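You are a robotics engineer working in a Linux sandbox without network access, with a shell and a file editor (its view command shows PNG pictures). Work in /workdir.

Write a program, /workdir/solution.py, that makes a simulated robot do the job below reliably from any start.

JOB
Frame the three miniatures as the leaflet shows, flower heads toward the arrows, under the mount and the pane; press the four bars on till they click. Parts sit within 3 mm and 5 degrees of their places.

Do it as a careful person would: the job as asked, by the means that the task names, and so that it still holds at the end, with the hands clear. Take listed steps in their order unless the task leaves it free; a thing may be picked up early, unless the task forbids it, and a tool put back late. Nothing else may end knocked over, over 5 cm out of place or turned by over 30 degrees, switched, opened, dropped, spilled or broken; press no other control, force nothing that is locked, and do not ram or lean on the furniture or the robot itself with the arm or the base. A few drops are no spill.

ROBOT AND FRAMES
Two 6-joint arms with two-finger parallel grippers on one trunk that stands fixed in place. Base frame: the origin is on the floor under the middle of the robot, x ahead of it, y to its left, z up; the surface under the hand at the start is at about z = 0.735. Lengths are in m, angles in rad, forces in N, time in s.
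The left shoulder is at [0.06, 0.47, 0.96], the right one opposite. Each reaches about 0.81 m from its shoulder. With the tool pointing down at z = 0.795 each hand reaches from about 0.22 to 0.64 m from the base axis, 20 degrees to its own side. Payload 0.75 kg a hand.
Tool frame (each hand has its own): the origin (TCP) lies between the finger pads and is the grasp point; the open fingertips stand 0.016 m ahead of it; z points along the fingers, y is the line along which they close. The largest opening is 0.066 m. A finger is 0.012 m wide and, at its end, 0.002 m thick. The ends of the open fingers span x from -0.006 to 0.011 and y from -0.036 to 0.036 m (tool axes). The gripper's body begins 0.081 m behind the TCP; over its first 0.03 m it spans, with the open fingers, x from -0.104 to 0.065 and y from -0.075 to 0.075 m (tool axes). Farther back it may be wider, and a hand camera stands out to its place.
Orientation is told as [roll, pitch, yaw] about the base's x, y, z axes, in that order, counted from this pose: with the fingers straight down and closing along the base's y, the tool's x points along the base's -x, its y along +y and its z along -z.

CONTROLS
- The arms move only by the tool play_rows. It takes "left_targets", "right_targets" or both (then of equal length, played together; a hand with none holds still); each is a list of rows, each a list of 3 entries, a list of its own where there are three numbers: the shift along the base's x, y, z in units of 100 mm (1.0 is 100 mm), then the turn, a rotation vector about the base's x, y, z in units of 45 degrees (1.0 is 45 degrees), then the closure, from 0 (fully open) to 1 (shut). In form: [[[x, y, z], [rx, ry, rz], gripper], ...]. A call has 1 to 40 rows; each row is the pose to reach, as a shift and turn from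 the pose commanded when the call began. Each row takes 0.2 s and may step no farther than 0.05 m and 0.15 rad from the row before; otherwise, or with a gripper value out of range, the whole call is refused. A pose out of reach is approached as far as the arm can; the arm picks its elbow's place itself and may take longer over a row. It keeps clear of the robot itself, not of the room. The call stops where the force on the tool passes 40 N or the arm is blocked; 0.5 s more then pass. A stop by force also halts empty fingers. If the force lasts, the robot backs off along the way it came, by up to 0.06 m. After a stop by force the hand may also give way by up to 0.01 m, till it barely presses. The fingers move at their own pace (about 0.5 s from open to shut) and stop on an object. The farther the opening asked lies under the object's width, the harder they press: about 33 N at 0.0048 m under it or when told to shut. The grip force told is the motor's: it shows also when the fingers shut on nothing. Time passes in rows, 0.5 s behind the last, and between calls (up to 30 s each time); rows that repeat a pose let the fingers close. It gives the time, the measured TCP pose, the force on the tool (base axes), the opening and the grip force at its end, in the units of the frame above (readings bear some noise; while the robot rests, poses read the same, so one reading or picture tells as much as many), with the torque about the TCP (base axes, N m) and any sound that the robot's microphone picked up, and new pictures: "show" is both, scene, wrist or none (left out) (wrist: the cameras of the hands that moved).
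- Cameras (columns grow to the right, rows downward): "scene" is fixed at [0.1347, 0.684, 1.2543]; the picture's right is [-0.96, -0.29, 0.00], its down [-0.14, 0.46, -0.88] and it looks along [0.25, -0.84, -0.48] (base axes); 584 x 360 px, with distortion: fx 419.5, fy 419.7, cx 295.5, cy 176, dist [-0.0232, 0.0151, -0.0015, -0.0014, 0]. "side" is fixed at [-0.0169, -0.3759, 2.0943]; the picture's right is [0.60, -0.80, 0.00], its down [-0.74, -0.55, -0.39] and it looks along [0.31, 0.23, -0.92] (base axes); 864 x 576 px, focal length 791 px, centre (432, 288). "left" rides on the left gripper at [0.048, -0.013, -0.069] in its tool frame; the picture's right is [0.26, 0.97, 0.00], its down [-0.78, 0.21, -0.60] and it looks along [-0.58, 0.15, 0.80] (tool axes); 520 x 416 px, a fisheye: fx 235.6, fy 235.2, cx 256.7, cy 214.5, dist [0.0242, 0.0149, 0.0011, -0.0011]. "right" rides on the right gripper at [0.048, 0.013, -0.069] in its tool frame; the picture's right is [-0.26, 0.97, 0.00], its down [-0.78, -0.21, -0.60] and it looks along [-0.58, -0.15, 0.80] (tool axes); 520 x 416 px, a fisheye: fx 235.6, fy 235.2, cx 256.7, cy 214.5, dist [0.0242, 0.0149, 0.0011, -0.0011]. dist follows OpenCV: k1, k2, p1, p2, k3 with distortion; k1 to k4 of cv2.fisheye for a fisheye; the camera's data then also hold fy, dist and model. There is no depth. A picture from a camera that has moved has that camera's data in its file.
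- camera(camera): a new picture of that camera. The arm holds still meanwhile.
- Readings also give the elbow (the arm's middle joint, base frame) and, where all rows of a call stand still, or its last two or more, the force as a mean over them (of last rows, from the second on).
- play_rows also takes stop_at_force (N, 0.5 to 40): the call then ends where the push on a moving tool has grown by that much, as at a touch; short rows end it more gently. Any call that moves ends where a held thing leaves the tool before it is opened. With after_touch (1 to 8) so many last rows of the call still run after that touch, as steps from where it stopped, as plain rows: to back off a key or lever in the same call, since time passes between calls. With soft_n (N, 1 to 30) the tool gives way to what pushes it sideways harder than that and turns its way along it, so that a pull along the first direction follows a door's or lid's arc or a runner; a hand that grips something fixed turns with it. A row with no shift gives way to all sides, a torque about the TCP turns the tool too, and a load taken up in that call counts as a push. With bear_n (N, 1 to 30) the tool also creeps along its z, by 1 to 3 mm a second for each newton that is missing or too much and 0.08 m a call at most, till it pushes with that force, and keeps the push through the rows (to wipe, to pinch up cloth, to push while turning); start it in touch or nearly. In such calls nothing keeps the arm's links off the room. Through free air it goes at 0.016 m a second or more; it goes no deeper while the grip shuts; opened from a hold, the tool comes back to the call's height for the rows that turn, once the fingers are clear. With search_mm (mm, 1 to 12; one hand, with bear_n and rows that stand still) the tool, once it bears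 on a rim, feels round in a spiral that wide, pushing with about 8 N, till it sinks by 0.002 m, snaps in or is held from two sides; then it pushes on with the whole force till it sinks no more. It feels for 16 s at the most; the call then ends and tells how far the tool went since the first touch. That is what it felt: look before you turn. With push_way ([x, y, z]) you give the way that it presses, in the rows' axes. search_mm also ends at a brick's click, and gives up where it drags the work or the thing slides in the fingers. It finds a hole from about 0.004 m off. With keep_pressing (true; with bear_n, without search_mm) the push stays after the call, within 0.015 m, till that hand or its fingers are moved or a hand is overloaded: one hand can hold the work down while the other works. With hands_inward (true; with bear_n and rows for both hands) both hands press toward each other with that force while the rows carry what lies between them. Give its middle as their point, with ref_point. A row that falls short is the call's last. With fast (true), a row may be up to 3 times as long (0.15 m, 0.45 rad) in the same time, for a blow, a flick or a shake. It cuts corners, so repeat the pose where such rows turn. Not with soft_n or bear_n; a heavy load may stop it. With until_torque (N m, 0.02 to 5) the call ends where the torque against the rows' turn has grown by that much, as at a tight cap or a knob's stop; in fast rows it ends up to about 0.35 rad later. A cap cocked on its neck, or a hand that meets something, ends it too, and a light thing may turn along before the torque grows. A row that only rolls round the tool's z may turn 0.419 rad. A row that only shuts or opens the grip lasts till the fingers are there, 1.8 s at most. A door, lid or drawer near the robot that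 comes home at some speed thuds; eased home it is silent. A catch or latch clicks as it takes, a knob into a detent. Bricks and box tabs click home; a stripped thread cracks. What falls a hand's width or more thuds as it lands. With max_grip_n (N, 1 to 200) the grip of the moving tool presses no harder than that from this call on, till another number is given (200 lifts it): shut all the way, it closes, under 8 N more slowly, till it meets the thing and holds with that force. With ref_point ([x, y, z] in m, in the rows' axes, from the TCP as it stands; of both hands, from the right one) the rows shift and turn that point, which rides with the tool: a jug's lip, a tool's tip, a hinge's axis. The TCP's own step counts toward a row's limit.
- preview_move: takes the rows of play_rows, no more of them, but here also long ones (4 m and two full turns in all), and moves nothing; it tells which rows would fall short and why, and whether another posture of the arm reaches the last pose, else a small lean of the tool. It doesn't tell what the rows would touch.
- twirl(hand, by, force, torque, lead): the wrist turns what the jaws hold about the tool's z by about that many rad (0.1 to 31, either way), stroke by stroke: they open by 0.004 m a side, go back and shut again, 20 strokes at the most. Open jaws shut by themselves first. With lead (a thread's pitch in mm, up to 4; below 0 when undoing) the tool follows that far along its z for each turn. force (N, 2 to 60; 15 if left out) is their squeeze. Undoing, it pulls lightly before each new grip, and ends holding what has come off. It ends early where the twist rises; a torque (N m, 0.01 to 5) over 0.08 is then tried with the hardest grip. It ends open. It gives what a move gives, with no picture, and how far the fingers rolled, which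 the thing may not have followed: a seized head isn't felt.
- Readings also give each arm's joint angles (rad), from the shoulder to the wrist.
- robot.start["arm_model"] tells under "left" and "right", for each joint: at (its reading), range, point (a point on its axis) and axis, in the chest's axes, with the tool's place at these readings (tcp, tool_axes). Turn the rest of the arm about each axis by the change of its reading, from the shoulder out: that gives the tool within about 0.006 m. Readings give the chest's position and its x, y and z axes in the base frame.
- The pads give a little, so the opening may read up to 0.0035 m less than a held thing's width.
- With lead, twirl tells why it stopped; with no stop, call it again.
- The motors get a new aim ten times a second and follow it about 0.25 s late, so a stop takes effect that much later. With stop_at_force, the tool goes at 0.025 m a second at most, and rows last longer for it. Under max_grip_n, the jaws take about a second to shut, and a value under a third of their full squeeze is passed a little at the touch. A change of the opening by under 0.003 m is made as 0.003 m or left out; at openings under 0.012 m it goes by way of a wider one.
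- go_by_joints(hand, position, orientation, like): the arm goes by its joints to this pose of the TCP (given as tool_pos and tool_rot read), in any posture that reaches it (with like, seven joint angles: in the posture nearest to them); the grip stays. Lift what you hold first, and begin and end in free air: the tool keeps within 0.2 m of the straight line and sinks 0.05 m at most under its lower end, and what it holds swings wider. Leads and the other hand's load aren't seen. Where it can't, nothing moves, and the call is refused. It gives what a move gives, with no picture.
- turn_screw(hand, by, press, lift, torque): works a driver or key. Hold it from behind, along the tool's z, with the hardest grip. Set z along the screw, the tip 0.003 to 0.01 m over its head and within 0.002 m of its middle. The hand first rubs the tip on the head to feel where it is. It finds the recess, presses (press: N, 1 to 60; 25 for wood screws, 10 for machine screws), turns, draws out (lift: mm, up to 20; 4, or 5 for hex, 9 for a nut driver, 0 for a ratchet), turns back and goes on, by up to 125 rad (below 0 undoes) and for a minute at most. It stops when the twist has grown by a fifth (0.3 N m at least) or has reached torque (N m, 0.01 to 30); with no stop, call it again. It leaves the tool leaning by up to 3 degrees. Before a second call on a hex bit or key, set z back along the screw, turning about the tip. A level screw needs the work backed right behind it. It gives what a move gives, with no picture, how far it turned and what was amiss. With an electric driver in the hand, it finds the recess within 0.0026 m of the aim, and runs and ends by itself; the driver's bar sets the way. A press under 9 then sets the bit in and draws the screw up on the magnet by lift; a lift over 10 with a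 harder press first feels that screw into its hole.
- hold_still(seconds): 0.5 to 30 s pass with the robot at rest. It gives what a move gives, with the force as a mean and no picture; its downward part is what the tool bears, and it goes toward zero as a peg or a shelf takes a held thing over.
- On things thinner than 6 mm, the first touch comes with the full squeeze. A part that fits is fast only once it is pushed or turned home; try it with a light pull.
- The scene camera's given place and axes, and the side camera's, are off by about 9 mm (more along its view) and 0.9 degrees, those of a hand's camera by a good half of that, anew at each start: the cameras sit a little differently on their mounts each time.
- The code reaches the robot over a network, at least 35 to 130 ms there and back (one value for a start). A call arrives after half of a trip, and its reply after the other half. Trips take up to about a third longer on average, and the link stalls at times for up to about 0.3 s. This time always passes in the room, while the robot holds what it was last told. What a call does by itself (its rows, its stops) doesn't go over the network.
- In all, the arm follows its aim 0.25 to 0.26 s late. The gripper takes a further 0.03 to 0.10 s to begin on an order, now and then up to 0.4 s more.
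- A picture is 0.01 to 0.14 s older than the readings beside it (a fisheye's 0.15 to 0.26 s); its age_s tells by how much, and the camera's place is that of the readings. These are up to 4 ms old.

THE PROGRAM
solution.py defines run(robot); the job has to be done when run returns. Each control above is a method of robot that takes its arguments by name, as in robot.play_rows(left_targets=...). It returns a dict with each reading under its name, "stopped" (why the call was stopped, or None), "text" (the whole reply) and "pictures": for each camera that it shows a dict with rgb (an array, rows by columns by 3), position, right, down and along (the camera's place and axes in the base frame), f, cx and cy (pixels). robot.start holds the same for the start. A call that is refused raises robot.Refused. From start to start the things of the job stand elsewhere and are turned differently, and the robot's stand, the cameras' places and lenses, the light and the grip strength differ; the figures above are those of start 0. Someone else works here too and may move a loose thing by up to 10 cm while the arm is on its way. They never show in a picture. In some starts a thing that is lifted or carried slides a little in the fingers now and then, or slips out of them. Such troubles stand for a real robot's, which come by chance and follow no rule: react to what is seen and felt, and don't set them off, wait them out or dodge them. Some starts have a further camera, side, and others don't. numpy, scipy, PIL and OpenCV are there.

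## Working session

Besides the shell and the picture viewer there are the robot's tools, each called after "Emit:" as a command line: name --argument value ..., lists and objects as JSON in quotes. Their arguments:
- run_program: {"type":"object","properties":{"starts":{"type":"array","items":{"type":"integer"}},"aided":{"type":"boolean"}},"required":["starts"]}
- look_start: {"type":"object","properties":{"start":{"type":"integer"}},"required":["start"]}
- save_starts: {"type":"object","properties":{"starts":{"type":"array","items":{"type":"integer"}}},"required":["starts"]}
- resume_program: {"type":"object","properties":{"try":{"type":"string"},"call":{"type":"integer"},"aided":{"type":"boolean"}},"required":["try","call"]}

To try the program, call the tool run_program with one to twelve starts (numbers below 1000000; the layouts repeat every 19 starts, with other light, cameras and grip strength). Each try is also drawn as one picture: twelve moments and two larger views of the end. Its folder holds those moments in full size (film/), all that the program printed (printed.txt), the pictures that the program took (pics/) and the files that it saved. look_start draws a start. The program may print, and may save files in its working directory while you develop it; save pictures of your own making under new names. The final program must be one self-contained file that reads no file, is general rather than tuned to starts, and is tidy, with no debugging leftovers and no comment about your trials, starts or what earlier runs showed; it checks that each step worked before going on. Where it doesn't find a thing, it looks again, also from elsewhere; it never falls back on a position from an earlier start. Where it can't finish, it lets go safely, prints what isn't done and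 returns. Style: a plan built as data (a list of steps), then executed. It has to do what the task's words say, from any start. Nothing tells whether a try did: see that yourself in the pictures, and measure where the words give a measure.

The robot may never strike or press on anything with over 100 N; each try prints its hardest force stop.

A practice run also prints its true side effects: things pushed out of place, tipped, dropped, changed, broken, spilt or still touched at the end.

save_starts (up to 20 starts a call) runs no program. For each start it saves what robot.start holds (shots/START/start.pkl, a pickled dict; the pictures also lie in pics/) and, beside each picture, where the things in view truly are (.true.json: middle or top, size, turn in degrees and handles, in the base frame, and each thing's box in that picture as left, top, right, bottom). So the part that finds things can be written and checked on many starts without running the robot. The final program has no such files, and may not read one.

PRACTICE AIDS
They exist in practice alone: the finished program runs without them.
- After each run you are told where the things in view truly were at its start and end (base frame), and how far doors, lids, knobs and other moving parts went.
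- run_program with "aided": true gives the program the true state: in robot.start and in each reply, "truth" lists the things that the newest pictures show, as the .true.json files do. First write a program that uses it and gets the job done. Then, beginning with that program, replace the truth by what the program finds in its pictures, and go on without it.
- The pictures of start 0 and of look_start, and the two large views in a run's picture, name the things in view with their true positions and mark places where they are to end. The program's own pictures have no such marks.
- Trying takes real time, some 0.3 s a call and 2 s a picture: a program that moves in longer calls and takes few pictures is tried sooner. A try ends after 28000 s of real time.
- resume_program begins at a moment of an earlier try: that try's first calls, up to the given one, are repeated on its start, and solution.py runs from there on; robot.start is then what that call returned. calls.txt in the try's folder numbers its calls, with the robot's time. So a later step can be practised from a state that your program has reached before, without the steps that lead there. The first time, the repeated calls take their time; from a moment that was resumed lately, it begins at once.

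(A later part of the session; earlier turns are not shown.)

Emit:
run_program --starts '[80,96,104,109,110,99]' --aided true

```text
start 80: the program ran to its end; ended at 814 s after 764 calls; force stops 0; side effects: none; picture: runs/025_start80/film.png
truly, at the start (base frame, m): triple picture frame middle [0.496, -0.025, 0.751], turned -92.0 degrees; pink cosmos miniature middle [0.37, 0.168, 0.749], turned -87.0 degrees; purple agapanthus miniature middle [0.362, 0.328, 0.749], turned -87.0 degrees; yellow daisy miniature middle [0.366, 0.248, 0.749], turned -87.0 degrees; green window mount middle [0.451, 0.253, 0.75], turned -87.0 degrees; clear pane middle [0.541, 0.257, 0.75], turned -87.0 degrees; long frame bar middle [0.543, -0.378, 0.747], turned -93.0 degrees; long frame bar middle [0.477, -0.329, 0.747], turned -87.0 degrees; short frame bar middle [0.33, -0.137, 0.741], turned 35.0 degrees; short frame bar middle [0.395, -0.092, 0.741], turned 141.0 degrees; board for frame bars middle [0.452, -0.331, 0.738], turned -87.0 degrees; leaflet middle [0.666, -0.045, 0.882], turned -88.0 degrees; board for pictures middle [0.451, 0.253, 0.742], turned -87.0 degrees
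truly, at the end (base frame, m): triple picture frame middle [0.495, -0.025, 0.751], turned -91.0 degrees; pink cosmos miniature middle [0.497, 0.036, 0.752], turned -91.0 degrees; purple agapanthus miniature middle [0.495, -0.025, 0.752], turned -91.0 degrees; yellow daisy miniature middle [0.495, -0.085, 0.752], turned -91.0 degrees; green window mount middle [0.495, -0.024, 0.756], turned -91.0 degrees; clear pane middle [0.496, -0.024, 0.758], turned -91.0 degrees; long frame bar middle [0.532, -0.026, 0.767], turned -91.0 degrees; long frame bar middle [0.458, -0.024, 0.767], turned 89.0 degrees; short frame bar middle [0.493, -0.127, 0.767], turned 88.0 degrees; short frame bar middle [0.498, 0.077, 0.767], turned 89.0 degrees; board for frame bars middle [0.452, -0.331, 0.738], turned -87.0 degrees; board for pictures middle [0.451, 0.253, 0.742], turned -87.0 degrees
lay the purple miniature in: the purple miniature slid in the jaws
Done.
robot time 814 real 1248 cpu 169 looks 244

start 96: the program ran to its end; ended at 681 s after 669 calls; force stops 0; side effects: none; picture: runs/025_start96/film.png
truly, at the start (base frame, m): triple picture frame middle [0.404, -0.031, 0.751], turned -85.0 degrees; pink cosmos miniature middle [0.327, 0.172, 0.749], turned -83.0 degrees; purple agapanthus miniature middle [0.309, 0.331, 0.749], turned -83.0 degrees; yellow daisy miniature middle [0.318, 0.252, 0.749], turned -83.0 degrees; green window mount middle [0.402, 0.262, 0.75], turned -83.0 degrees; clear pane middle [0.492, 0.272, 0.75], turned -83.0 degrees; long frame bar middle [0.496, -0.154, 0.746], turned 89.0 degrees; long frame bar middle [0.4, -0.317, 0.747], turned -96.0 degrees; short frame bar middle [0.293, -0.298, 0.747], turned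 72.0 degrees; short frame bar middle [0.277, -0.182, 0.747], turned -142.0 degrees; board for pictures middle [0.402, 0.262, 0.742], turned -83.0 degrees; board for frame bars middle [0.375, -0.315, 0.738], turned -96.0 degrees; leaflet middle [0.622, -0.035, 0.882], turned -90.0 degrees
truly, at the end (base frame, m): triple picture frame middle [0.405, -0.029, 0.751], turned -85.0 degrees; pink cosmos miniature middle [0.399, 0.031, 0.752], turned -85.0 degrees; purple agapanthus miniature middle [0.405, -0.029, 0.752], turned -85.0 degrees; yellow daisy miniature middle [0.411, -0.09, 0.752], turned -85.0 degrees; green window mount middle [0.406, -0.03, 0.756], turned -85.0 degrees; clear pane middle [0.406, -0.03, 0.758], turned -85.0 degrees; long frame bar middle [0.368, -0.032, 0.767], turned 95.0 degrees; long frame bar middle [0.442, -0.026, 0.767], turned 95.0 degrees; short frame bar middle [0.396, 0.072, 0.767], turned -85.0 degrees; short frame bar middle [0.414, -0.131, 0.767], turned -85.0 degrees; board for frame bars middle [0.375, -0.315, 0.738], turned -96.0 degrees; board for pictures middle [0.402, 0.262, 0.742], turned -83.0 degrees
lay the first short bar in: the first short bar slid in the jaws
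Done.
robot time 681 real 1110 cpu 154 looks 224

start 104: the program ran to its end; ended at 1193 s after 1036 calls; force stops 4, the hardest at 47 N; side effects: none; picture: runs/025_start104/film.png
truly, at the start (base frame, m): triple picture frame middle [0.344, 0.055, 0.751], turned -98.0 degrees; pink cosmos miniature middle [0.253, 0.272, 0.749], turned -90.0 degrees; purple agapanthus miniature middle [0.253, 0.432, 0.749], turned -90.0 degrees; yellow daisy miniature middle [0.253, 0.352, 0.749], turned -90.0 degrees; green window mount middle [0.338, 0.352, 0.75], turned -90.0 degrees; clear pane middle [0.428, 0.352, 0.75], turned -90.0 degrees; long frame bar middle [0.422, -0.224, 0.747], turned -86.0 degrees; long frame bar middle [0.362, -0.228, 0.747], turned -86.0 degrees; short frame bar middle [0.461, 0.045, 0.741], turned 67.0 degrees; short frame bar middle [0.226, -0.227, 0.747], turned 125.0 degrees; board for pictures middle [0.338, 0.352, 0.742], turned -90.0 degrees; leaflet middle [0.57, 0.059, 0.882], turned -90.0 degrees; board for frame bars middle [0.337, -0.23, 0.738], turned -86.0 degrees; leaflet middle [0.574, -0.165, 1.417], turned -90.0 degrees
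truly, at the end (base frame, m): triple picture frame middle [0.354, 0.053, 0.751], turned -98.0 degrees; pink cosmos miniature middle [0.361, 0.112, 0.752], turned -98.0 degrees; purple agapanthus miniature middle [0.354, 0.052, 0.752], turned -98.0 degrees; yellow daisy miniature middle [0.346, -0.007, 0.752], turned -98.0 degrees; green window mount middle [0.353, 0.053, 0.756], turned -98.0 degrees; clear pane middle [0.354, 0.054, 0.758], turned -98.0 degrees; long frame bar middle [0.39, 0.048, 0.767], turned 82.0 degrees; long frame bar middle [0.317, 0.058, 0.767], turned -98.0 degrees; short frame bar middle [0.367, 0.154, 0.767], turned 82.0 degrees; short frame bar middle [0.34, -0.048, 0.767], turned -98.0 degrees; board for pictures middle [0.338, 0.352, 0.742], turned -90.0 degrees; board for frame bars middle [0.337, -0.23, 0.738], turned -86.0 degrees
lay the yellow miniature in: the yellow miniature slid in the jaws
lay the yellow miniature in: the yellow miniature slid in the jaws
lay the first long bar in: the first long bar is not where it was
press the first long bar on: the frame is not where it was
lay the first short bar in: the right hand stopped: it could not reach its goal
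Done.
robot time 1192 real 1916 cpu 266 looks 269

start 109: the program ran to its end; ended at 742 s after 675 calls; force stops 0; side effects: none; picture: runs/025_start109/film.png
truly, at the start (base frame, m): triple picture frame middle [0.47, 0.065, 0.751], turned -90.0 degrees; pink cosmos miniature middle [0.366, 0.282, 0.749], turned -93.0 degrees; purple agapanthus miniature middle [0.374, 0.442, 0.749], turned -93.0 degrees; yellow daisy miniature middle [0.37, 0.362, 0.749], turned -93.0 degrees; green window mount middle [0.455, 0.358, 0.75], turned -93.0 degrees; clear pane middle [0.545, 0.353, 0.75], turned -93.0 degrees; long frame bar middle [0.303, -0.261, 0.745], turned -78.0 degrees; long frame bar middle [0.475, -0.22, 0.747], turned -90.0 degrees; short frame bar middle [0.356, 0.108, 0.741], turned 73.0 degrees; short frame bar middle [0.338, 0.017, 0.741], turned -135.0 degrees; board for pictures middle [0.455, 0.358, 0.742], turned -93.0 degrees; board for frame bars middle [0.45, -0.22, 0.738], turned -90.0 degrees; leaflet middle [0.672, 0.065, 0.882], turned -90.0 degrees
truly, at the end (base frame, m): triple picture frame middle [0.474, 0.064, 0.751], turned -90.0 degrees; pink cosmos miniature middle [0.474, 0.125, 0.752], turned -90.0 degrees; purple agapanthus miniature middle [0.474, 0.064, 0.752], turned -90.0 degrees; yellow daisy miniature middle [0.474, 0.005, 0.752], turned -90.0 degrees; green window mount middle [0.473, 0.064, 0.756], turned 90.0 degrees; clear pane middle [0.474, 0.064, 0.758], turned -90.0 degrees; long frame bar middle [0.437, 0.064, 0.767], turned -90.0 degrees; long frame bar middle [0.511, 0.065, 0.767], turned -90.0 degrees; short frame bar middle [0.473, 0.166, 0.767], turned -90.0 degrees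; short frame bar middle [0.474, -0.038, 0.767], turned 90.0 degrees; board for pictures middle [0.455, 0.358, 0.742], turned -93.0 degrees; board for frame bars middle [0.45, -0.22, 0.738], turned -90.0 degrees
lay the second long bar in: the second long bar is not where it was
lay the first short bar in: the first short bar slid in the jaws
Done.
robot time 742 real 1146 cpu 164 looks 206

start 110: the program ran to its end; ended at 1075 s after 1006 calls; force stops 0; side effects: none; picture: runs/025_start110/film.png
truly, at the start (base frame, m): triple picture frame middle [0.405, 0.017, 0.751], turned -76.0 degrees; pink cosmos miniature middle [0.283, 0.234, 0.749], turned -93.0 degrees; purple agapanthus miniature middle [0.291, 0.394, 0.749], turned -93.0 degrees; yellow daisy miniature middle [0.287, 0.314, 0.749], turned -93.0 degrees; green window mount middle [0.372, 0.31, 0.75], turned -93.0 degrees; clear pane middle [0.462, 0.305, 0.75], turned -93.0 degrees; long frame bar middle [0.253, -0.257, 0.745], turned -74.0 degrees; long frame bar middle [0.425, -0.264, 0.747], turned -90.0 degrees; short frame bar middle [0.235, 0.038, 0.741], turned -165.0 degrees; short frame bar middle [0.502, -0.359, 0.747], turned -95.0 degrees; board for pictures middle [0.372, 0.31, 0.742], turned -93.0 degrees; leaflet middle [0.609, -0.008, 0.882], turned -90.0 degrees; board for frame bars middle [0.4, -0.264, 0.738], turned -90.0 degrees
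truly, at the end (base frame, m): triple picture frame middle [0.408, 0.015, 0.751], turned -77.0 degrees; pink cosmos miniature middle [0.394, 0.073, 0.752], turned -76.0 degrees; purple agapanthus miniature middle [0.408, 0.015, 0.752], turned -76.0 degrees; yellow daisy miniature middle [0.422, -0.043, 0.752], turned -76.0 degrees; green window mount middle [0.407, 0.015, 0.756], turned 104.0 degrees; clear pane middle [0.408, 0.016, 0.758], turned 104.0 degrees; long frame bar middle [0.372, 0.007, 0.767], turned -77.0 degrees; long frame bar middle [0.444, 0.024, 0.767], turned 104.0 degrees; short frame bar middle [0.384, 0.114, 0.767], turned 103.0 degrees; short frame bar middle [0.431, -0.084, 0.767], turned 103.0 degrees; board for pictures middle [0.372, 0.31, 0.742], turned -93.0 degrees; board for frame bars middle [0.4, -0.264, 0.738], turned -90.0 degrees
lay the pink miniature in: the pink miniature is not where it was
lay the first long bar in: the right hand stopped: it could not reach its goal
lay the first short bar in: the left hand stopped: it could not reach its goal
lay the first short bar in: the right hand stopped: it could not reach its goal
lay the first short bar in: the first short bar slid in the jaws
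lay the first short bar in: the first short bar slid in the jaws
Done.
robot time 1075 real 1666 cpu 203 looks 309

start 99: the program ran to its end; ended at 798 s after 723 calls; force stops 0; side effects: none; picture: runs/025_start99/film.png
truly, at the start (base frame, m): triple picture frame middle [0.496, -0.025, 0.751], turned -92.0 degrees; pink cosmos miniature middle [0.37, 0.168, 0.749], turned -87.0 degrees; purple agapanthus miniature middle [0.362, 0.328, 0.749], turned -87.0 degrees; yellow daisy miniature middle [0.366, 0.248, 0.749], turned -87.0 degrees; green window mount middle [0.451, 0.252, 0.75], turned -87.0 degrees; clear pane middle [0.541, 0.257, 0.75], turned -87.0 degrees; long frame bar middle [0.543, -0.378, 0.747], turned -93.0 degrees; long frame bar middle [0.477, -0.33, 0.747], turned -87.0 degrees; short frame bar middle [0.33, -0.137, 0.741], turned 35.0 degrees; short frame bar middle [0.395, -0.092, 0.741], turned 141.0 degrees; board for pictures middle [0.451, 0.252, 0.742], turned -87.0 degrees; board for frame bars middle [0.452, -0.331, 0.738], turned -87.0 degrees; leaflet middle [0.666, -0.045, 0.882], turned -88.0 degrees
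truly, at the end (base frame, m): triple picture frame middle [0.498, -0.022, 0.751], turned -91.0 degrees; pink cosmos miniature middle [0.499, 0.037, 0.752], turned -91.0 degrees; purple agapanthus miniature middle [0.498, -0.023, 0.752], turned -91.0 degrees; yellow daisy miniature middle [0.497, -0.082, 0.752], turned -91.0 degrees; green window mount middle [0.498, -0.023, 0.756], turned -91.0 degrees; clear pane middle [0.497, -0.023, 0.758], turned -91.0 degrees; long frame bar middle [0.535, -0.023, 0.767], turned -91.0 degrees; long frame bar middle [0.461, -0.022, 0.767], turned 89.0 degrees; short frame bar middle [0.497, -0.124, 0.767], turned 90.0 degrees; short frame bar middle [0.5, 0.08, 0.767], turned -91.0 degrees; board for frame bars middle [0.452, -0.331, 0.738], turned -87.0 degrees; board for pictures middle [0.451, 0.252, 0.742], turned -87.0 degrees
lay the second short bar in: the second short bar is not where it was
Done.
robot time 798 real 1145 cpu 156 looks 200
```

```bash
cd /workdir; grep -n -E '^(lay|press|feel|==)|>>|TRUTH' runs/025_start104/log.txt | cut -c1-190 | sed -n '1,200p' | tail -n 62
```

```text
184:lay the yellow miniature in: the yellow miniature slid in the jaws
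185:== lay yellow miniature left grip [-5.5  0.1 18.9] lean 6 roll 0 on frame from [326.9   0.1 788.7] to [329.5  -4.3 749.1]
199:   TRUTH yellow daisy miniature [336.  -5. 752.] -98.0 0
201:== pick mount left grip [ 3.8  0.  13. ] lean 0 roll 0 on table from [333.2 352.  749.4] to [333.2 352.  749.4]
216:== lay mount left grip [ 3.9  0.  13. ] lean -0 roll 0 on frame from [332.3 352.2 778.6] to [337.6  55.1 754.8]
230:   TRUTH green window mount [344.  56. 756.] -98.0 0
232:== pick pane left grip [ 3.8  0.  14. ] lean 0 roll 0 on table from [423.4 351.5 748.7] to [423.4 351.5 748.7]
247:== lay pane left grip [ 4.3  0.1 12.3] lean 1 roll 0 on frame from [422.  349.6 778.2] to [337.8  55.4 756.9]
270:   TRUTH clear pane [344.  58. 760.] -98.0 1
272:== touch frame [ 30. -39.  25.] left lean 0
276:== touch frame [ 0.  0. 24.] left lean 0
282:== pick first long bar right grip [-28.7   0.   19. ] lean 10 roll 0 on table from [ 354.4 -228.8  741.4] to [ 354.4 -228.8  741.4]
285:   TRUTH long frame bar [ 282. -224.  747.] -83.0 0
288:lay the first long bar in: the first long bar is not where it was
292:== pick first long bar right grip [28.7  0.  19. ] lean 10 roll 0 on table from [ 274.5 -224.1  741.6] to [ 274.5 -224.1  741.6]
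307:== lay first long bar right grip [28.2 -0.3 19.3] lean 10 roll 1 on frame from [ 275.1 -224.1  771.7] to [301.4  60.6 760.2]
337:   TRUTH clear pane [346.  64. 760.] -98.0 1
341:   TRUTH long frame bar [309.  65. 768.] -98.0 0
343:== touch first long bar [ 0.   0.  13.2] left lean 0
347:   [ 0.4 -0.6 -0. ] 14N   [ 0.3 -1.2 -0.3] 19N   [ 1.2 -2.3 -0.7] 22N   [ 1.2 -2.4 -0.8] 25N   [ 1.2 -2.5 -0.8] 28N   [ 1.2 -2.4 -0.8] 28N   [ 1.1 -2.4 -0.8] 31N   [ 1.1 -2.3 -0.9] 34N  
350:== touch first long bar [-85.4   0.   13.2] left lean 0
356:== touch first long bar [85.4  0.  13.2] left lean 0
358:press the first long bar on: the frame is not where it was
361:== touch first long bar [ 0.   0.  13.2] left lean 0
365:   [ 0.2 -0.3 -0.1] 12N   [ 0.8 -0.6 -0.3] 14N   [ 0.9 -0.9 -0.5] 21N   [ 0.9 -1.  -0.6] 24N   [ 0.8 -1.3 -0.6] 27N   [ 0.8 -1.3 -0.6] 31N   [ 0.8 -1.5 -0.5] 33N   [ 0.9 -1.6 -0.6] 35N  
368:== touch first long bar [-85.4   0.   13.2] left lean 0
374:== touch first long bar [85.4  0.  13.2] left lean 0
380:== touch first long bar [ 0.   0.  13.2] left lean 0
384:   [ 0.4 -0.2  0.1] 11N   [ 0.9 -1.  -0.1] 14N   [ 1.1 -1.3 -0.3] 18N   [ 1.2 -1.4 -0.6] 23N   [ 1.2 -1.4 -0.6] 26N   [ 1.2 -1.5 -0.6] 29N   [ 1.3 -1.8 -0.6] 32N   [ 1.3 -1.9 -0.6] 34N  
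387:== pick first long bar left grip [-3.8  0.  19. ] lean 0 roll 0 on table from [306.2  61.1 762. ] to [306.2  61.1 762. ]
402:== lay first long bar left grip [-3.6  0.1 19.9] lean 0 roll 0 on frame from [306.1  61.7 787.8] to [305.9  60.9 760.2]
417:== touch first long bar [ 0.   0.  13.2] left lean 0
421:   [-0. -0. -0.] 10N   [ 0.1 -0.1 -0.1] 13N   [ 0.5 -0.9 -0.1] 14N   [ 0.6 -0.9 -0.4] 19N   [ 0.6 -1.  -0.4] 20N   [ 0.5 -1.  -0.5] 22N   [ 0.6 -1.2 -0.6] 25N   [ 0.7 -1.3 -0.7] 30N   [ 
423:   TRUTH pink cosmos miniature [357. 114. 752.] -98.0 0
424:   TRUTH purple agapanthus miniature [350.  54. 752.] -98.0 0
425:   TRUTH yellow daisy miniature [342.  -6. 752.] -98.0 0
426:   TRUTH long frame bar [313.  60. 768.] -98.0 0
428:== touch first long bar [-85.4   0.   13.2] left lean 0
433:   TRUTH triple picture frame [350.  54. 751.] -98.0 0
434:   TRUTH green window mount [350.  54. 756.] -98.0 0
435:   TRUTH clear pane [350.  55. 758.] -98.0 0
437:== touch first long bar [85.4  0.  13.2] left lean 5
443:== touch first long bar [ 0.   0.  13.2] left lean 0
447:   [ 0.4  0.2 -0. ] 13N   [ 0.7 -0.6 -0. ] 16N   [ 1.5 -1.2 -0.2] 21N   >> c794 heard: snap
450:== pick second long bar right grip [-51.   0.  19.] lean 10 roll 0 on table from [ 414.1 -224.5  741.2] to [ 414.1 -224.5  741.2]
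465:== lay second long bar right grip [-51.8   0.2  18.6] lean 10 roll 0 on frame from [ 412.9 -225.3  767.5] to [382.   45.6 760.3]
493:   TRUTH long frame bar [388.  46. 768.] 82.0 0
495:== touch second long bar [ 0.   0.  13.2] left lean 0
499:   [ 0.3 -0.3 -0.2] 9N   [ 0.6 -0.4 -0.5] 10N   >> c891 heard: snap
502:== pick first short bar right grip [ 0.3  0.  19.7] lean -5 roll 0 on table from [ 218.2 -226.8  741.4] to [ 218.2 -226.8  741.4]
509:   >> c909 right hand out of reach, approached as far as the arm can: row 1 (row 1: the arm would meet the robot's body; short by 0.005 m and 0.0 rad)
510:lay the first short bar in: the right hand stopped: it could not reach its goal
511:== pick first short bar right grip [-2.8  0.  18.4] lean 20 roll 0 on table from [ 218.2 -226.7  741.5] to [ 218.2 -226.7  741.5]
526:== lay first short bar right grip [-3.  -0.  17.8] lean 20 roll -0 on frame from [ 217.8 -225.   770.9] to [331.8 -50.5 760.2]
544:   TRUTH short frame bar [338. -50. 768.] -98.0 0
546:== touch first short bar [ 0.   0.  13.2] right lean 0
550:   [ 0.2  0.3 -0. ] 12N   [ 1.1  1.1 -0.1] 15N   [ 1.4  2.4 -0.3] 18N   >> c976 heard: snap
553:== pick second short bar left grip [-11.9   0.   18.8] lean 15 roll 0 on table from [454.5  44.3 734.9] to [454.5  44.3 734.9]
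568:== lay second short bar left grip [-13.   -0.2  17.8] lean 16 roll 0 on frame from [456.   44.5 765.6] to [361.2 154.  760.1]
586:   TRUTH short frame bar [367. 154. 768.] 82.0 0
588:== touch second short bar [ 0.   0.  13.2] left lean 0
591:   >> c1033 heard: snap
```

```bash
cd /workdir; grep -n -E '^(lay|press|feel|==)|>>|TRUTH' runs/025_start110/log.txt | cut -c1-190 | tail -n 62; cat src/d_arm.py | sed -n 60,144p
```

```text
28:== pick pink miniature left grip [-3.8  0.  17.2] lean 0 roll 0 on table from [286.6 231.9 745.5] to [286.6 231.9 745.5]
43:== lay pink miniature left grip [-3.8  0.  16.7] lean -0 roll -0 on frame from [286.6 231.7 775.4] to [393.3  71.4 749.1]
44:   >> c59 stopped in row 9 (left hand): the held thing left the tool; the commanded pose is now the measured one
45:   TRUTH pink cosmos miniature [364. 154. 742.] 97.0 171
47:lay the pink miniature in: the pink miniature is not where it was
51:== pick fallen pink miniature left grip [-24.3   0.   15. ] lean 35 roll 0 on table from [367.3 150.5 738.9] to [367.3 150.5 738.9]
66:   TRUTH pink cosmos miniature [555. 344. 738.] 91.0 0
69:== pick pink miniature left grip [-3.8  0.  17.2] lean 0 roll 0 on table from [560.3 337.8 736.6] to [560.3 337.8 736.6]
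84:== lay pink miniature left grip [-3.8  0.1 16.9] lean 0 roll 1 on frame from [561.2 338.9 762.3] to [392.5  72.2 749.4]
96:   TRUTH pink cosmos miniature [391.  75. 752.] -76.0 0
98:== pick purple miniature left grip [-6.5  0.  17.2] lean 10 roll 0 on table from [296.9 392.6 745.9] to [296.9 392.6 745.9]
113:== lay purple miniature left grip [-6.2  0.  17.4] lean 10 roll -0 on frame from [295.7 392.2 776.2] to [406.7  13.6 749.2]
138:   TRUTH purple agapanthus miniature [405.  17. 752.] -76.0 0
140:== pick yellow miniature left grip [-7.2  0.  16.2] lean 25 roll 0 on table from [291.6 312.4 746. ] to [291.6 312.4 746. ]
155:== lay yellow miniature left grip [-7.9 -0.  15.5] lean 25 roll 0 on frame from [291.  312.6 775.7] to [420.7 -44.8 749.2]
178:   TRUTH yellow daisy miniature [420. -40. 752.] -76.0 0
180:== pick mount left grip [ 6.5  0.  13. ] lean 10 roll 0 on table from [376.6 306.6 749.5] to [376.6 306.6 749.5]
195:== lay mount left grip [ 6.1  0.  12.7] lean 9 roll -0 on frame from [376.7 305.8 778. ] to [406.2  14.3 755.2]
229:   TRUTH green window mount [404.  17. 756.] 104.0 0
231:== pick pane left grip [ 6.5  0.  14. ] lean 10 roll 0 on table from [466.5 300.9 749.1] to [466.5 300.9 749.1]
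246:== lay pane left grip [ 6.6 -0.1 13.6] lean 10 roll 0 on frame from [466.1 300.8 778.3] to [406.2  13.8 757.3]
298:   TRUTH clear pane [405.  17. 758.] 104.0 0
300:== touch frame [ 30. -39.  25.] left lean 15
304:== touch frame [ 0.  0. 24.] left lean 15
310:== pick first long bar right grip [19.8  0.  19.7] lean -5 roll 0 on table from [ 250.7 -258.4  739. ] to [ 250.7 -258.4  739. ]
317:   >> c440 right hand out of reach, approached as far as the arm can: row 1 (row 1: the arm would meet the robot's body; short by 0.004 m and 0.0 rad)
318:lay the first long bar in: the right hand stopped: it could not reach its goal
319:== pick first long bar right grip [28.7  0.  19. ] lean 10 roll 0 on table from [ 250.5 -261.4  740.4] to [ 250.5 -261.4  740.4]
334:== lay first long bar right grip [29.1 -0.1 19.4] lean 10 roll -0 on frame from [ 249.7 -259.3  769.5] to [369.2   4.9 760.6]
346:   TRUTH long frame bar [369.   8. 768.] -76.0 0
348:== touch first long bar [ 0.   0.  13.2] right lean 10
352:   [ 0.6  1.2 -0.2] 7N   >> c485 heard: snap
355:== pick second long bar right grip [-52.3   0.   18.8] lean 15 roll 0 on table from [ 420.9 -268.4  740.8] to [ 420.9 -268.4  740.8]
370:== lay second long bar right grip [-52.    0.2  18.4] lean 15 roll 0 on frame from [ 419.7 -268.5  770.1] to [440.8  21.7 760.5]
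386:   TRUTH long frame bar [441.  27. 768.] 104.0 0
388:== touch second long bar [ 0.   0.  13.2] left lean 15
392:   [ 0.1 -0.1 -0.2] 8N   [ 1.4 -1.3 -0.2] 12N   [ 2.1 -1.8 -0.7] 15N   >> c547 heard: snap
395:== pick first short bar left grip [-3.8  0.  19. ] lean 0 roll 0 on table from [234.9  36.3 734.9] to [234.9  36.3 734.9]
402:   >> c560 left hand out of reach, approached as far as the arm can: row 1 (row 1: the arm would meet the robot's body; short by 0.006 m and 0.0 rad)
403:lay the first short bar in: the left hand stopped: it could not reach its goal
404:== pick first short bar right grip [ 2.4  0.  19. ] lean 0 roll 0 on table from [235.   36.3 735. ] to [235.   36.3 735. ]
411:   >> c573 right hand out of reach, approached as far as the arm can: row 1 (row 1: the arm would meet the robot's body; short by 0.004 m and 0.0 rad)
412:lay the first short bar in: the right hand stopped: it could not reach its goal
413:== pick first short bar left grip [11.4  0.  19. ] lean 5 roll 0 on table from [233.7  36.  736. ] to [233.7  36.  736. ]
428:== lay first short bar left grip [11.5  0.2 19.8] lean 6 roll -0 on frame from [233.3  35.9 765.6] to [380.9 112.6 760.4]
518:== lay first short bar left grip [11.5  0.2 19.8] lean 6 roll -0 on table from [383.  111.1 769.3] to [260. -20. 735.]
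521:lay the first short bar in: the first short bar slid in the jaws
522:== lay first short bar left grip [13.4  0.1 17.8] lean 16 roll -0 on frame from [261.  -17.9 774.2] to [383.3 111.7 760.3]
610:== lay first short bar left grip [13.4  0.1 17.8] lean 16 roll -0 on table from [385.1 110.4 769.6] to [260. -20. 735.]
613:lay the first short bar in: the first short bar slid in the jaws
614:== lay first short bar left grip [14.5 -0.  16.5] lean 23 roll -0 on frame from [261.3 -18.3 775. ] to [385.3 111.2 760.3]
634:   TRUTH short frame bar [383. 115. 768.] 103.0 0
636:== touch first short bar [ 0.   0.  13.2] left lean 0
640:   [ 0.1 -0.2 -0.1] 11N   >> c916 heard: snap
643:== pick second short bar right grip [ 5.2  0.  19. ] lean 5 roll 0 on table from [ 498.7 -364.1  740.4] to [ 498.7 -364.1  740.4]
658:== lay second short bar right grip [ 6.3 -0.2 19.6] lean 6 roll 0 on frame from [ 498.9 -363.1  773.1] to [430.3 -88.  760.5]
689:   TRUTH short frame bar [431. -84. 768.] 103.0 0
691:== touch second short bar [ 0.   0.  13.2] right lean 0
695:   [-0.1 -0.2  0.1] 8N   [-0. -0. -0.] 11N   [ 0.3  0.3 -0.2] 13N   >> c998 heard: snap
            tool, rates = self.forward(angles)
            step = np.linalg.solve(rates.T @ rates + 1e-6 * np.eye(6), rates.T @ gap(tool, goal))
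            angles = angles + step / max(1, np.abs(step).max() / 0.4)
            if np.abs(step).max() < 1e-4:
                break
        return angles


class Arm:
    """Moves one arm in terms of its joints' readings, making up for their sag and friction.

    A joint trails its command by an amount that depends on its lever and on the way it slides. A small Kalman
    filter learns the rest: an offset of the commanded pose, each joint's local sag and each joint's friction.
    """
    SAG = np.array([0, -53, -19, -75, -20, 0]) * 1e-3
    FRICTION = np.array([2.8, 8.8, 6.7, 2, 3, 2.3]) * 1e-3
    FRICTION_BY_LEVER = np.array([0, 23.3, 0, 0, 0, 0]) * 1e-3
    LOCAL_DOUBT = np.diag((np.array([1.5, 3, 2.5, 1.5, 1.5, 1.5]) * 1e-3) ** 2)

    def __init__(self, robot, side):
        self.robot, self.side = robot, side
        self.chain = Chain(robot.start, side)
        self.closure, self.snaps = 0.0, 0
        self.take(robot.start)
        self.aim = self.chain.forward(self.angles + 0.77 * self.SAG * self.chain.levers(self.angles))[0]
        self.learnt = np.zeros(18)
        self.doubt = block_diag(spread(0.7, 0.15), self.LOCAL_DOUBT, np.diag((0.15 * self.FRICTION) ** 2))

    def take(self, reply):
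        axes = Rotation.from_euler("xyz", reply[f"{self.side}_tool_rot"]).as_matrix() @ POINTING_DOWN
        self.read = pose(reply[f"{self.side}_tool_pos"], axes)
        self.angles = self.chain.inverse(self.read, np.array(reply[f"{self.side}_joint angles"])[JOINTS])
        self.opening = reply[f"{self.side}_grip_width"]
        self.snaps += "snap" in reply["text"]
        self.reply = reply

    def trail(self, angles, ways):
        """How far the joints trail while they slide these ways, and the rates of that with the learnt values."""
        (tool, rates), levers = self.chain.forward(angles), self.chain.levers(angles)
        rows = np.hstack([-np.linalg.solve(rates, block_diag(np.eye(3), tool[:3, :3])), np.eye(6), np.diag(ways)])
        return self.SAG * levers + ways * (self.FRICTION + self.FRICTION_BY_LEVER * abs(levers)) + rows @ self.learnt, rows

    def play(self, aims):
        """Commands the poses one after another, with rows between them. Tells whether all were played."""
        rows, last = [], self.aim
        for aim in aims:
            step = gap(last, aim)
            count = int(max(norm(step[:3]) / 0.045, norm(step[3:]) / 0.14)) + 1
            rows += [moved(last, step * k / count) for k in range(1, count + 1)]
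            last = aim
        for first in range(0, len(rows), 40):
            batch = rows[first:first + 40]
            steps = [gap(self.aim, row) for row in batch]
            targets = [[list(step[:3] * 10), list(step[3:] / (45 * DEG)), self.closure] for step in steps]
            self.take(self.robot.play_rows(**{f"{self.side}_targets": targets}))
            self.aim = batch[-1]
            if self.reply["stopped"] or "out of reach" in self.reply["text"]:
                self.aim, self.learnt[:6] = self.read, 0
                self.doubt[:6, :6] += spread(8, 1)
                return False
        return True

    def learn(self, ways, swing):
        """Learns from the joints that slid. After a wide swing they come to rest anywhere within their friction."""
        trail, rows = self.trail(self.angles, ways)
        surprise, slid = self.chain.inverse(self.aim, self.angles) - self.angles - trail, abs(ways) > 0.9
        by_tool = inv(self.chain.forward(self.angles)[1])
        noise = by_tool @ spread(0.55, 0.1) @ by_tool.T + np.diag((0.7e-3 + min(swing / 0.05, 1) * self.FRICTION) ** 2)
        gain = self.doubt @ rows[slid].T @ inv((rows @ self.doubt @ rows.T + noise)[slid][:, slid])
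        self.learnt += gain @ surprise[slid]
        self.doubt -= gain @ rows[slid] @ self.doubt

    def follow(self, path, free=True):
        """Runs through joint angles, a row each. In free air it learns from where it comes to rest."""
        swing, aims = abs(path[-1] - self.angles).max(), []
        kept = np.exp(-0.04 - swing / 0.25)
        self.learnt[6:12] *= kept
        fade(self.doubt, slice(6, 12), kept, self.LOCAL_DOUBT)
        for last, angles in zip([self.angles] + path[:-1], path):
            ways = np.clip((angles - last) / 2e-4, -1, 1)
            aims.append(self.chain.forward(angles + self.trail(angles, ways)[0])[0])
        arrived = self.play(aims + aims[-1:])
        if arrived and free:
            self.learn(ways, swing)
        return arrived
```

```bash
cd /workdir; sed -n 307,449p runs/025_start104/log.txt | cut -c1-250
```

```text
== lay first long bar right grip [28.2 -0.3 19.3] lean 10 roll 1 on frame from [ 275.1 -224.1  771.7] to [301.4  60.6 760.2]
 L143 t=597 c427 n0 flong=:102/0.99 frame:133/1.00
     held [ 0. -0.  0.] [0. 0. 0.]  part [ 0.3 -0.2 46.5] [-0.1  0.2  0.1] F [ -6.9 -15.2   1.2] w 20.2
 L144 t=600 c431 n0 flong=:101/0.98 frame:123/0.99
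     held [ 0. -0.  0.] [0. 0. 0.]  part [-0.6 -0.8 19.6] [0.1 0.1 0.1] F [0.7 2.5 4.8] w 20.2
 L145 t=608 c440 n8 flong=:101/0.98 frame:108/0.99
     held [ 0. -0.  0.] [0. 0. 0.]  part [-0.8  0.3  8.1] [ 0.4  0.1 -0.1] F [ 5.2 10.8 -2.4] w 20.2
 L146 t=610 c443 n2 flong=:101/0.98 frame:107/1.00
     held [ 0. -0.  0.] [0. 0. 0.]  part [-0.4  0.2  8.1] [0.3 0.1 0. ] F [ 3.9  6.3 -2.5] w 20.2
 L147 t=612 c445 n1 flong=:100/0.97 frame:105/0.99
     held [ 0. -0.  0.] [0. 0. 0.]  part [-0.6  0.4  6.4] [ 0.4  0.3 -0. ] F [2.5 4.5 3.9] w 20.2
 L148 t=613 c447 n1 flong=:101/0.98 frame:102/0.99
     held [ 0. -0.  0.] [0. 0. 0.]  part [-0.2  0.7  5.5] [ 0.5  0.3 -0. ] F [1.6 3.3 5.1] w 20.2
 L149 t=615 c449 n1 flong=:101/0.98 frame:99/0.99
     held [ 0. -0.  0.] [0. 0. 0.]  part [0.2 0.7 4.5] [0.5 0.3 0. ] F [2.1 4.3 9.9] w 20.2
 L150 t=616 c451 n1 flong=:100/0.97 frame:99/0.99
     held [ 0. -0.  0.] [0. 0. 0.]  part [0.4 0.7 4.4] [0.5 0.4 0. ] F [ 2.2  0.7 10.1] w 20.2
 L151 t=618 c453 n1 flong=:101/0.98 frame:98/0.99
     held [ 0. -0.  0.] [0. 0. 0.]  part [0.3 0.6 4.4] [ 0.4  0.2 -0.1] F [ -8.8 -16.7   4.6] w 20.2
   ->lower False
 L152 t=621 c457 n3 flong=:101/0.98 frame:103/0.99
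     held [ 0. -0.  0.] [0. 0. 0.]  part [0.4 0.3 8.2] [ 0.2  0.3 -0. ] F [ 5.3 11.1 -1.7] w 20.2
 L153 t=622 c459 n1 flong=:101/0.98 frame:100/0.99
     held [ 0. -0.  0.] [0. 0. 0.]  part [-0.   0.2  5.3] [ 0.1  0.3 -0. ] F [ -5.3 -11.6   2.3] w 20.2
 L154 t=625 c463 n1 flong:102/0.99 frame:101/0.99(1.4mm,0.1d)
     held [-0.   0.1  0. ] [ 0.1  0.4 -0.2]  part [-0.3  0.8  4.3] [ 0.4  0.3 -0.3] F [1.  2.8 9. ] w 20.2
 L155 t=627 c465 n1 flong=:103/1.00 frame:99/0.98
     held [-0.   0.1  0. ] [ 0.1  0.4 -0.2]  part [0.1 0.7 4.2] [ 0.4  0.3 -0.3] F [ -4.3 -12.8   7.8] w 20.2
 L156 t=628 c467 n1 flong=:102/0.99 frameW:98/0.99(2.2mm,0.3d)
     held [-0.   0.1  0. ] [ 0.1  0.4 -0.2]  part [0.7 0.2 2.5] [0.4 0.7 0. ] F [0.3 0.7 5.9] w 20.2
   TRUTH clear pane [346.  64. 760.] -98.0 1
 L157 t=630 c469 n1 flong=:102/0.99 frame:97/1.00
     held [-0.   0.1  0. ] [ 0.1  0.4 -0.2]  part [0.4 0.1 1.9] [0.1 0.1 0.1] F [-3.9 -7.7  4.5] w 20.2
   ->lower True
   TRUTH long frame bar [309.  65. 768.] -98.0 0
 L158 t=632 c472 n0 frame:139/1.00 flong:115/1.00(1.2mm,0.4d)  part [ 0.3 -0.   1.1] [ 0.4 -0.1  0.2] F [ 0.4 -0.3 -8.2] w 28.1
== touch first long bar [ 0.   0.  13.2] left lean 0
 L159 t=645 c477 n0 frame:123/0.83 flong:147/0.97
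 L160 t=647 c479 n0 frame:96/0.80 flong:134/0.97
   tips [-0.2  0.1 12.5] z 38.80 F [-5.6, 9.7, 9.3]
   [ 0.4 -0.6 -0. ] 14N   [ 0.3 -1.2 -0.3] 19N   [ 1.2 -2.3 -0.7] 22N   [ 1.2 -2.4 -0.8] 25N   [ 1.2 -2.5 -0.8] 28N   [ 1.2 -2.4 -0.8] 28N   [ 1.1 -2.4 -0.8] 31N   [ 1.1 -2.3 -0.9] 34N   [ 1.1 -2.2 -0.9] 37N   >> c494 stopped in row 1 (left hand): th
   [ 1.  -1.8  0.4] 3N
 L161 t=662 c498 n5 frame:180/0.88(2.5mm,0.1d) flong:152/1.00
== touch first long bar [-85.4   0.   13.2] left lean 0
 L162 t=665 c502 n0 frame:164/0.84 flong:136/1.00
 L163 t=667 c504 n0 frame:147/0.85 flong:116/1.00
   tips [-84.9   1.   12.3] z 39.13 F [-9.1, 10.1, 9.1]
   RUB   [ 2.6 -1.7 -0.2] 8N   [ 2.8 -1.9 -0.5] 15N   [ 3.  -0.8  0.2] -3N   [ 1.5 -0.4 -0.1] 8N   [ 0.9 -0.4 -0.1] 7N   [-5.3  0.2  0.3] -4N   [-0.2 -1.1  0.2] 8N   [-0.1 -1.1  0.1] 11N   [-0.  -1.1  0.1] 11N   [ 0.6 -2.  -0.3] 7N   [ 0.5 -2.  -0.5]
 L164 t=695 c531 n5 frame:169/0.85 flong:131/0.99
== touch first long bar [85.4  0.  13.2] left lean 0
 L165 t=698 c535 n0 frame!:59/0.65 flong:123/0.99
press the first long bar on: the frame is not where it was
 L166 t=703 c541 n0 
   found frame [341.3  57.7 735.1] -98 tilt 0
== touch first long bar [ 0.   0.  13.2] left lean 0
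 L167 t=708 c545 n0 frame:120/0.83 flong:152/1.00
 L168 t=711 c549 n0 frame:100/0.79 flong:145/1.00
   tips [ 0.6  0.7 12.2] z 38.86 F [-1.9, 4.5, 7.9]
   [ 0.2 -0.3 -0.1] 12N   [ 0.8 -0.6 -0.3] 14N   [ 0.9 -0.9 -0.5] 21N   [ 0.9 -1.  -0.6] 24N   [ 0.8 -1.3 -0.6] 27N   [ 0.8 -1.3 -0.6] 31N   [ 0.8 -1.5 -0.5] 33N   [ 0.9 -1.6 -0.6] 35N   [ 0.9 -1.6 -0.5] 38N   >> c565 stopped in row 1 (left hand): th
   [ 1.  -0.8  0.3] 0N
 L169 t=727 c569 n6 frame:161/0.87(1.1mm,0.2d) flong:153/1.00
== touch first long bar [-85.4   0.   13.2] left lean 0
 L170 t=730 c571 n0 frame:82/0.74 flong:132/1.00
 L171 t=731 c573 n0 frame:67/0.73 flong:126/1.00
   tips [-84.4   0.2  11.8] z 39.19 F [5.8, -8.1, 6.5]
   RUB   [ 0.6  0.1 -0. ] 8N   [ 3.8 -2.  -0.1] 7N   [ 3.7 -1.9 -0.2] 5N   [ 0.6 -1.1  0.1] -4N   [-2.6  0.5  0.2] -4N   [-1.2  0.3 -0.1] 5N   [ 1.1 -1.2 -0.1] 7N   [ 1.1 -1.2 -0.2] 10N   [ 0.6 -1.8 -0.1] 7N   [ 0.6 -1.   0.2] -1N   [ 0.6 -0.3 -0.1] 
 L172 t=756 c597 n5 frame:67/0.67 flong:127/0.96
== touch first long bar [85.4  0.  13.2] left lean 0
 L173 t=759 c599 n0 frame:148/0.87 flong:133/0.97
 L174 t=761 c601 n0 frame:147/0.86 flong:118/0.95
   tips [86.1  0.4 12.2] z 38.85 F [-4.1, 9.0, -0.7]
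   RUB   [ 1.9 -1.6 -0. ] 5N   [ 3.6 -2.4  1.3] -4N   [2.  0.1 0.2] -3N   [ 0.4 -1.  -0.1] 6N   [-2.1 -1.2  0.1] -4N   [-3.2  0.2  0.3] -4N   [ 1.5 -1.9 -0. ] 3N   [ 0.2 -0.  -0. ] -4N   [ 1.4 -2.4 -0.1] 3N   [-1.  -3.6  0.2] -4N   [-0.3 -2.4  0.3] -
 L175 t=786 c624 n5 frame:156/0.88 flong:137/1.00
== touch first long bar [ 0.   0.  13.2] left lean 0
 L176 t=790 c628 n0 frame:167/0.84 flong:117/1.00
 L177 t=791 c630 n0 frame:157/0.86 flong:92/1.00
   tips [ 0.3  0.6 11.8] z 38.78 F [-3.8, 7.1, 6.5]
   [ 0.4 -0.2  0.1] 11N   [ 0.9 -1.  -0.1] 14N   [ 1.1 -1.3 -0.3] 18N   [ 1.2 -1.4 -0.6] 23N   [ 1.2 -1.4 -0.6] 26N   [ 1.2 -1.5 -0.6] 29N   [ 1.3 -1.8 -0.6] 32N   [ 1.3 -1.9 -0.6] 34N   [ 1.3 -1.9 -0.6] 37N   >> c644 stopped in row 1 (left hand): th
   [ 1.2 -1.   0.5] 2N
 L178 t=805 c646 n4 frame:196/0.97(2.3mm,0.3d) flong:135/1.00
== pick first long bar left grip [-3.8  0.  19. ] lean 0 roll 0 on table from [306.2  61.1 762. ] to [306.2  61.1 762. ]
 L179 t=812 c650 n0 frame:131/0.99(1.2mm,0.2d) flong:124/1.00
     tool [ 2.  -1.8 82.9] [ 0.9 -0.5  0.3] w 32.6
 L180 t=814 c652 n0 frame:147/1.00 flong:119/1.00
     tool [-0.7  0.5 30.8] [0.4 0.4 0.2] w 32.6
 L181 t=817 c655 n1 frame:139/1.00 flong:116/1.00
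     tool [-0.3  0.2 14.2] [-0.1  0.1 -0.1] w 32.6
 L182 t=825 c664 n8 frame:123/0.97 flong:113/1.00
     tool [-0.1 -0.1  0.8] [-0.2  0.4 -0.1] w 32.6
 L183 t=833 c673 n8 frame:122/0.98 flong:112/0.99
     tool [-0.1 -0.   0.9] [-0.2  0.4 -0. ] w 32.6
 L184 t=834 c675 n0 flong=:111/1.00 frame:119/0.99
     held [ 0.2 -0.1 -0.9] [-0.5  0.3  0. ] w 20.2
 L185 t=836 c677 n0 flong=:110/0.99 frame:145/0.97
     held [ 0.2 -0.1 -0.9] [-0.5  0.3  0. ] w 20.2
== lay first long bar left grip [-3.6  0.1 19.9] lean 0 roll 0 on frame from [306.1  61.7 787.8] to [305.9  60.9 760.2]
 L186 t=839 c681 n0 flong=:110/0.99 frame:165/0.98
     held [0. 0. 0.] [ 0. -0. -0.]  part [-0.1 -0.9 44.3] [-0.1  0.1  0.1] F [  9.  -13.   -4.5] w 20.2
 L187 t=841 c683 n0 flong=:111/1.00 frame:138/0.97
     held [0. 0. 0.] [ 0. -0. -0.]  part [-1.  -0.2 19.5] [-0.2 -0.   0.1] F [ 1.7 -3.4  4.4] w 20.2
 L188 t=848 c690 n6 flong=:111/1.00 frame:128/1.00
     held [0. 0. 0.] [ 0. -0. -0.]  part [0.2 0.1 8.5] [-0.3 -0.2  0.1] F [ 2.  -3.3 -1.4] w 20.2
 L189 t=849 c692 n1 flong=:111/1.00 frame:125/1.00
     held [0. 0. 0.] [ 0. -0. -0.]  part [0.3 1.  7. ] [-0.  -0.3  0.2] F [ 2.  -1.2  3.9] w 20.2
 L190 t=851 c694 n1 flong=:111/1.00 frame:123/0.97
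     held [0. 0. 0.] [ 0. -0. -0.]  part [-0.2 -0.2  4.3] [-0.4 -0.2  0.2] F [-2.2  1.8  3.5] w 20.2
 L191 t=852 c696 n1 flong=:111/0.99 frame:120/1.00
     held [0. 0. 0.] [ 0. -0. -0.]  part [-0.3 -0.2  2. ] [-0.4 -0.1  0.2] F [-2.1  4.   4.9] w 20.2
   ->lower True
 L192 t=856 c701 n0 frame:155/0.97 flong:117/0.97x0.44(1.2mm,0.4d)  part [ 0.7 -0.   1.1] [ 0.3 -0.   0.2] F [-1.3  0.7 -7.4] w 28.1
== touch first long bar [ 0.   0.  13.2] left lean 0
 L193 t=859 c703 n0 frame:157/0.97 flong:72/1.00
 L194 t=860 c705 n0 frame:138/0.94 flong:63/1.00
   tips [ 1.1  0.5 12. ] z 38.39 F [6.1, -9.4, 7.6]
   [-0. -0. -0.] 10N   [ 0.1 -0.1 -0.1] 13N   [ 0.5 -0.9 -0.1] 14N   [ 0.6 -0.9 -0.4] 19N   [ 0.6 -1.  -0.4] 20N   [ 0.5 -1.  -0.5] 22N   [ 0.6 -1.2 -0.6] 25N   [ 0.7 -1.3 -0.7] 30N   [ 0.8 -1.4 -0.8] 34N   [ 0.8 -1.4 -0.8] 36N   [ 0.9 -1.5 -0.9] 38N
   [ 0.9 -0.9  0.3] 5N
   TRUTH pink cosmos miniature [357. 114. 752.] -98.0 0
   TRUTH purple agapanthus miniature [350.  54. 752.] -98.0 0
   TRUTH yellow daisy miniature [342.  -6. 752.] -98.0 0
   TRUTH long frame bar [313.  60. 768.] -98.0 0
 L195 t=877 c727 n4 frame:168/0.98(2.2mm,0.1d) flong:81/1.00
== touch first long bar [-85.4   0.   13.2] left lean 0
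 L196 t=879 c729 n0 frame:151/0.99 flong:79/1.00
 L197 t=882 c733 n0 frame:150/0.96 flong:63/1.00
   tips [-84.7   0.1  11.6] z 38.73 F [-3.3, 5.0, 7.2]
   RUB   [ 3.8 -2.5 -0.3] 8N   [ 2.7 -1.   0. ] -5N   [ 2.3 -0.5  0. ] -3N   [ 1.6 -0.7 -0. ] 8N   [-2.1 -1.4  0.2] -5N   [-2.2 -1.4 -0.2] 12N   [-0.7 -1.6 -0.2] 6N   [-0.4 -1.7 -0.3] 15N   [-0.3 -1.6 -0.5] 14N   [ 0.6 -2.6 -0.1] 6N   [ 0.5 -2.8 -0.2
   TRUTH triple picture frame [350.  54. 751.] -98.0 0
   TRUTH green window mount [350.  54. 756.] -98.0 0
   TRUTH clear pane [350.  55. 758.] -98.0 0
 L198 t=909 c757 n4 frame:146/0.94 flong:75/1.00
== touch first long bar [85.4  0.  13.2] left lean 5
 L199 t=911 c759 n0 frame:99/0.83x0.73 flong:30/1.00
 L200 t=913 c761 n0 frame:86/0.78 flong:26/1.00
   tips [90.3  1.6 12.2] z 38.61 F [8.3, -14.3, 4.3]
   RUB   [ 2.  -1.6  1.1] 7N   [ 2.7 -2.2  0.7] 7N   [3.  1.5 1.4] -3N   [2.1 0.9 0.7] 6N   [ 1.2  0.8 -0. ] 6N   [0.6 0.8 0.1] 8N   [0.7 0.2 0.9] 6N   [ 1.1 -1.5  1. ] 4N   [ 1.1 -2.3  0.9] 6N   [ 0.6 -2.6  0.1] 6N   [ 1.3 -0.2  1.3] -2N   [1.4 2.1 
 L201 t=936 c782 n5 frame:94/0.81x0.72 flong:26/1.00
== touch first long bar [ 0.   0.  13.2] left lean 0
 L202 t=938 c784 n0 frame:184/0.98 flong:67/1.00
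 L203 t=940 c786 n0 frame:173/0.98(1.3mm,0.1d) flong:63/1.00
   tips [ 1.   0.4 12.2] z 39.09 F [-1.4, 1.5, 9.3]
   [ 0.4  0.2 -0. ] 13N   [ 0.7 -0.6 -0. ] 16N   [ 1.5 -1.2 -0.2] 21N   >> c794 heard: snap
   [ 2.1 -2.5 -1.2] 23N
 L204 t=950 c798 n4 frame:257/0.99(4.1mm,0.4d)
```

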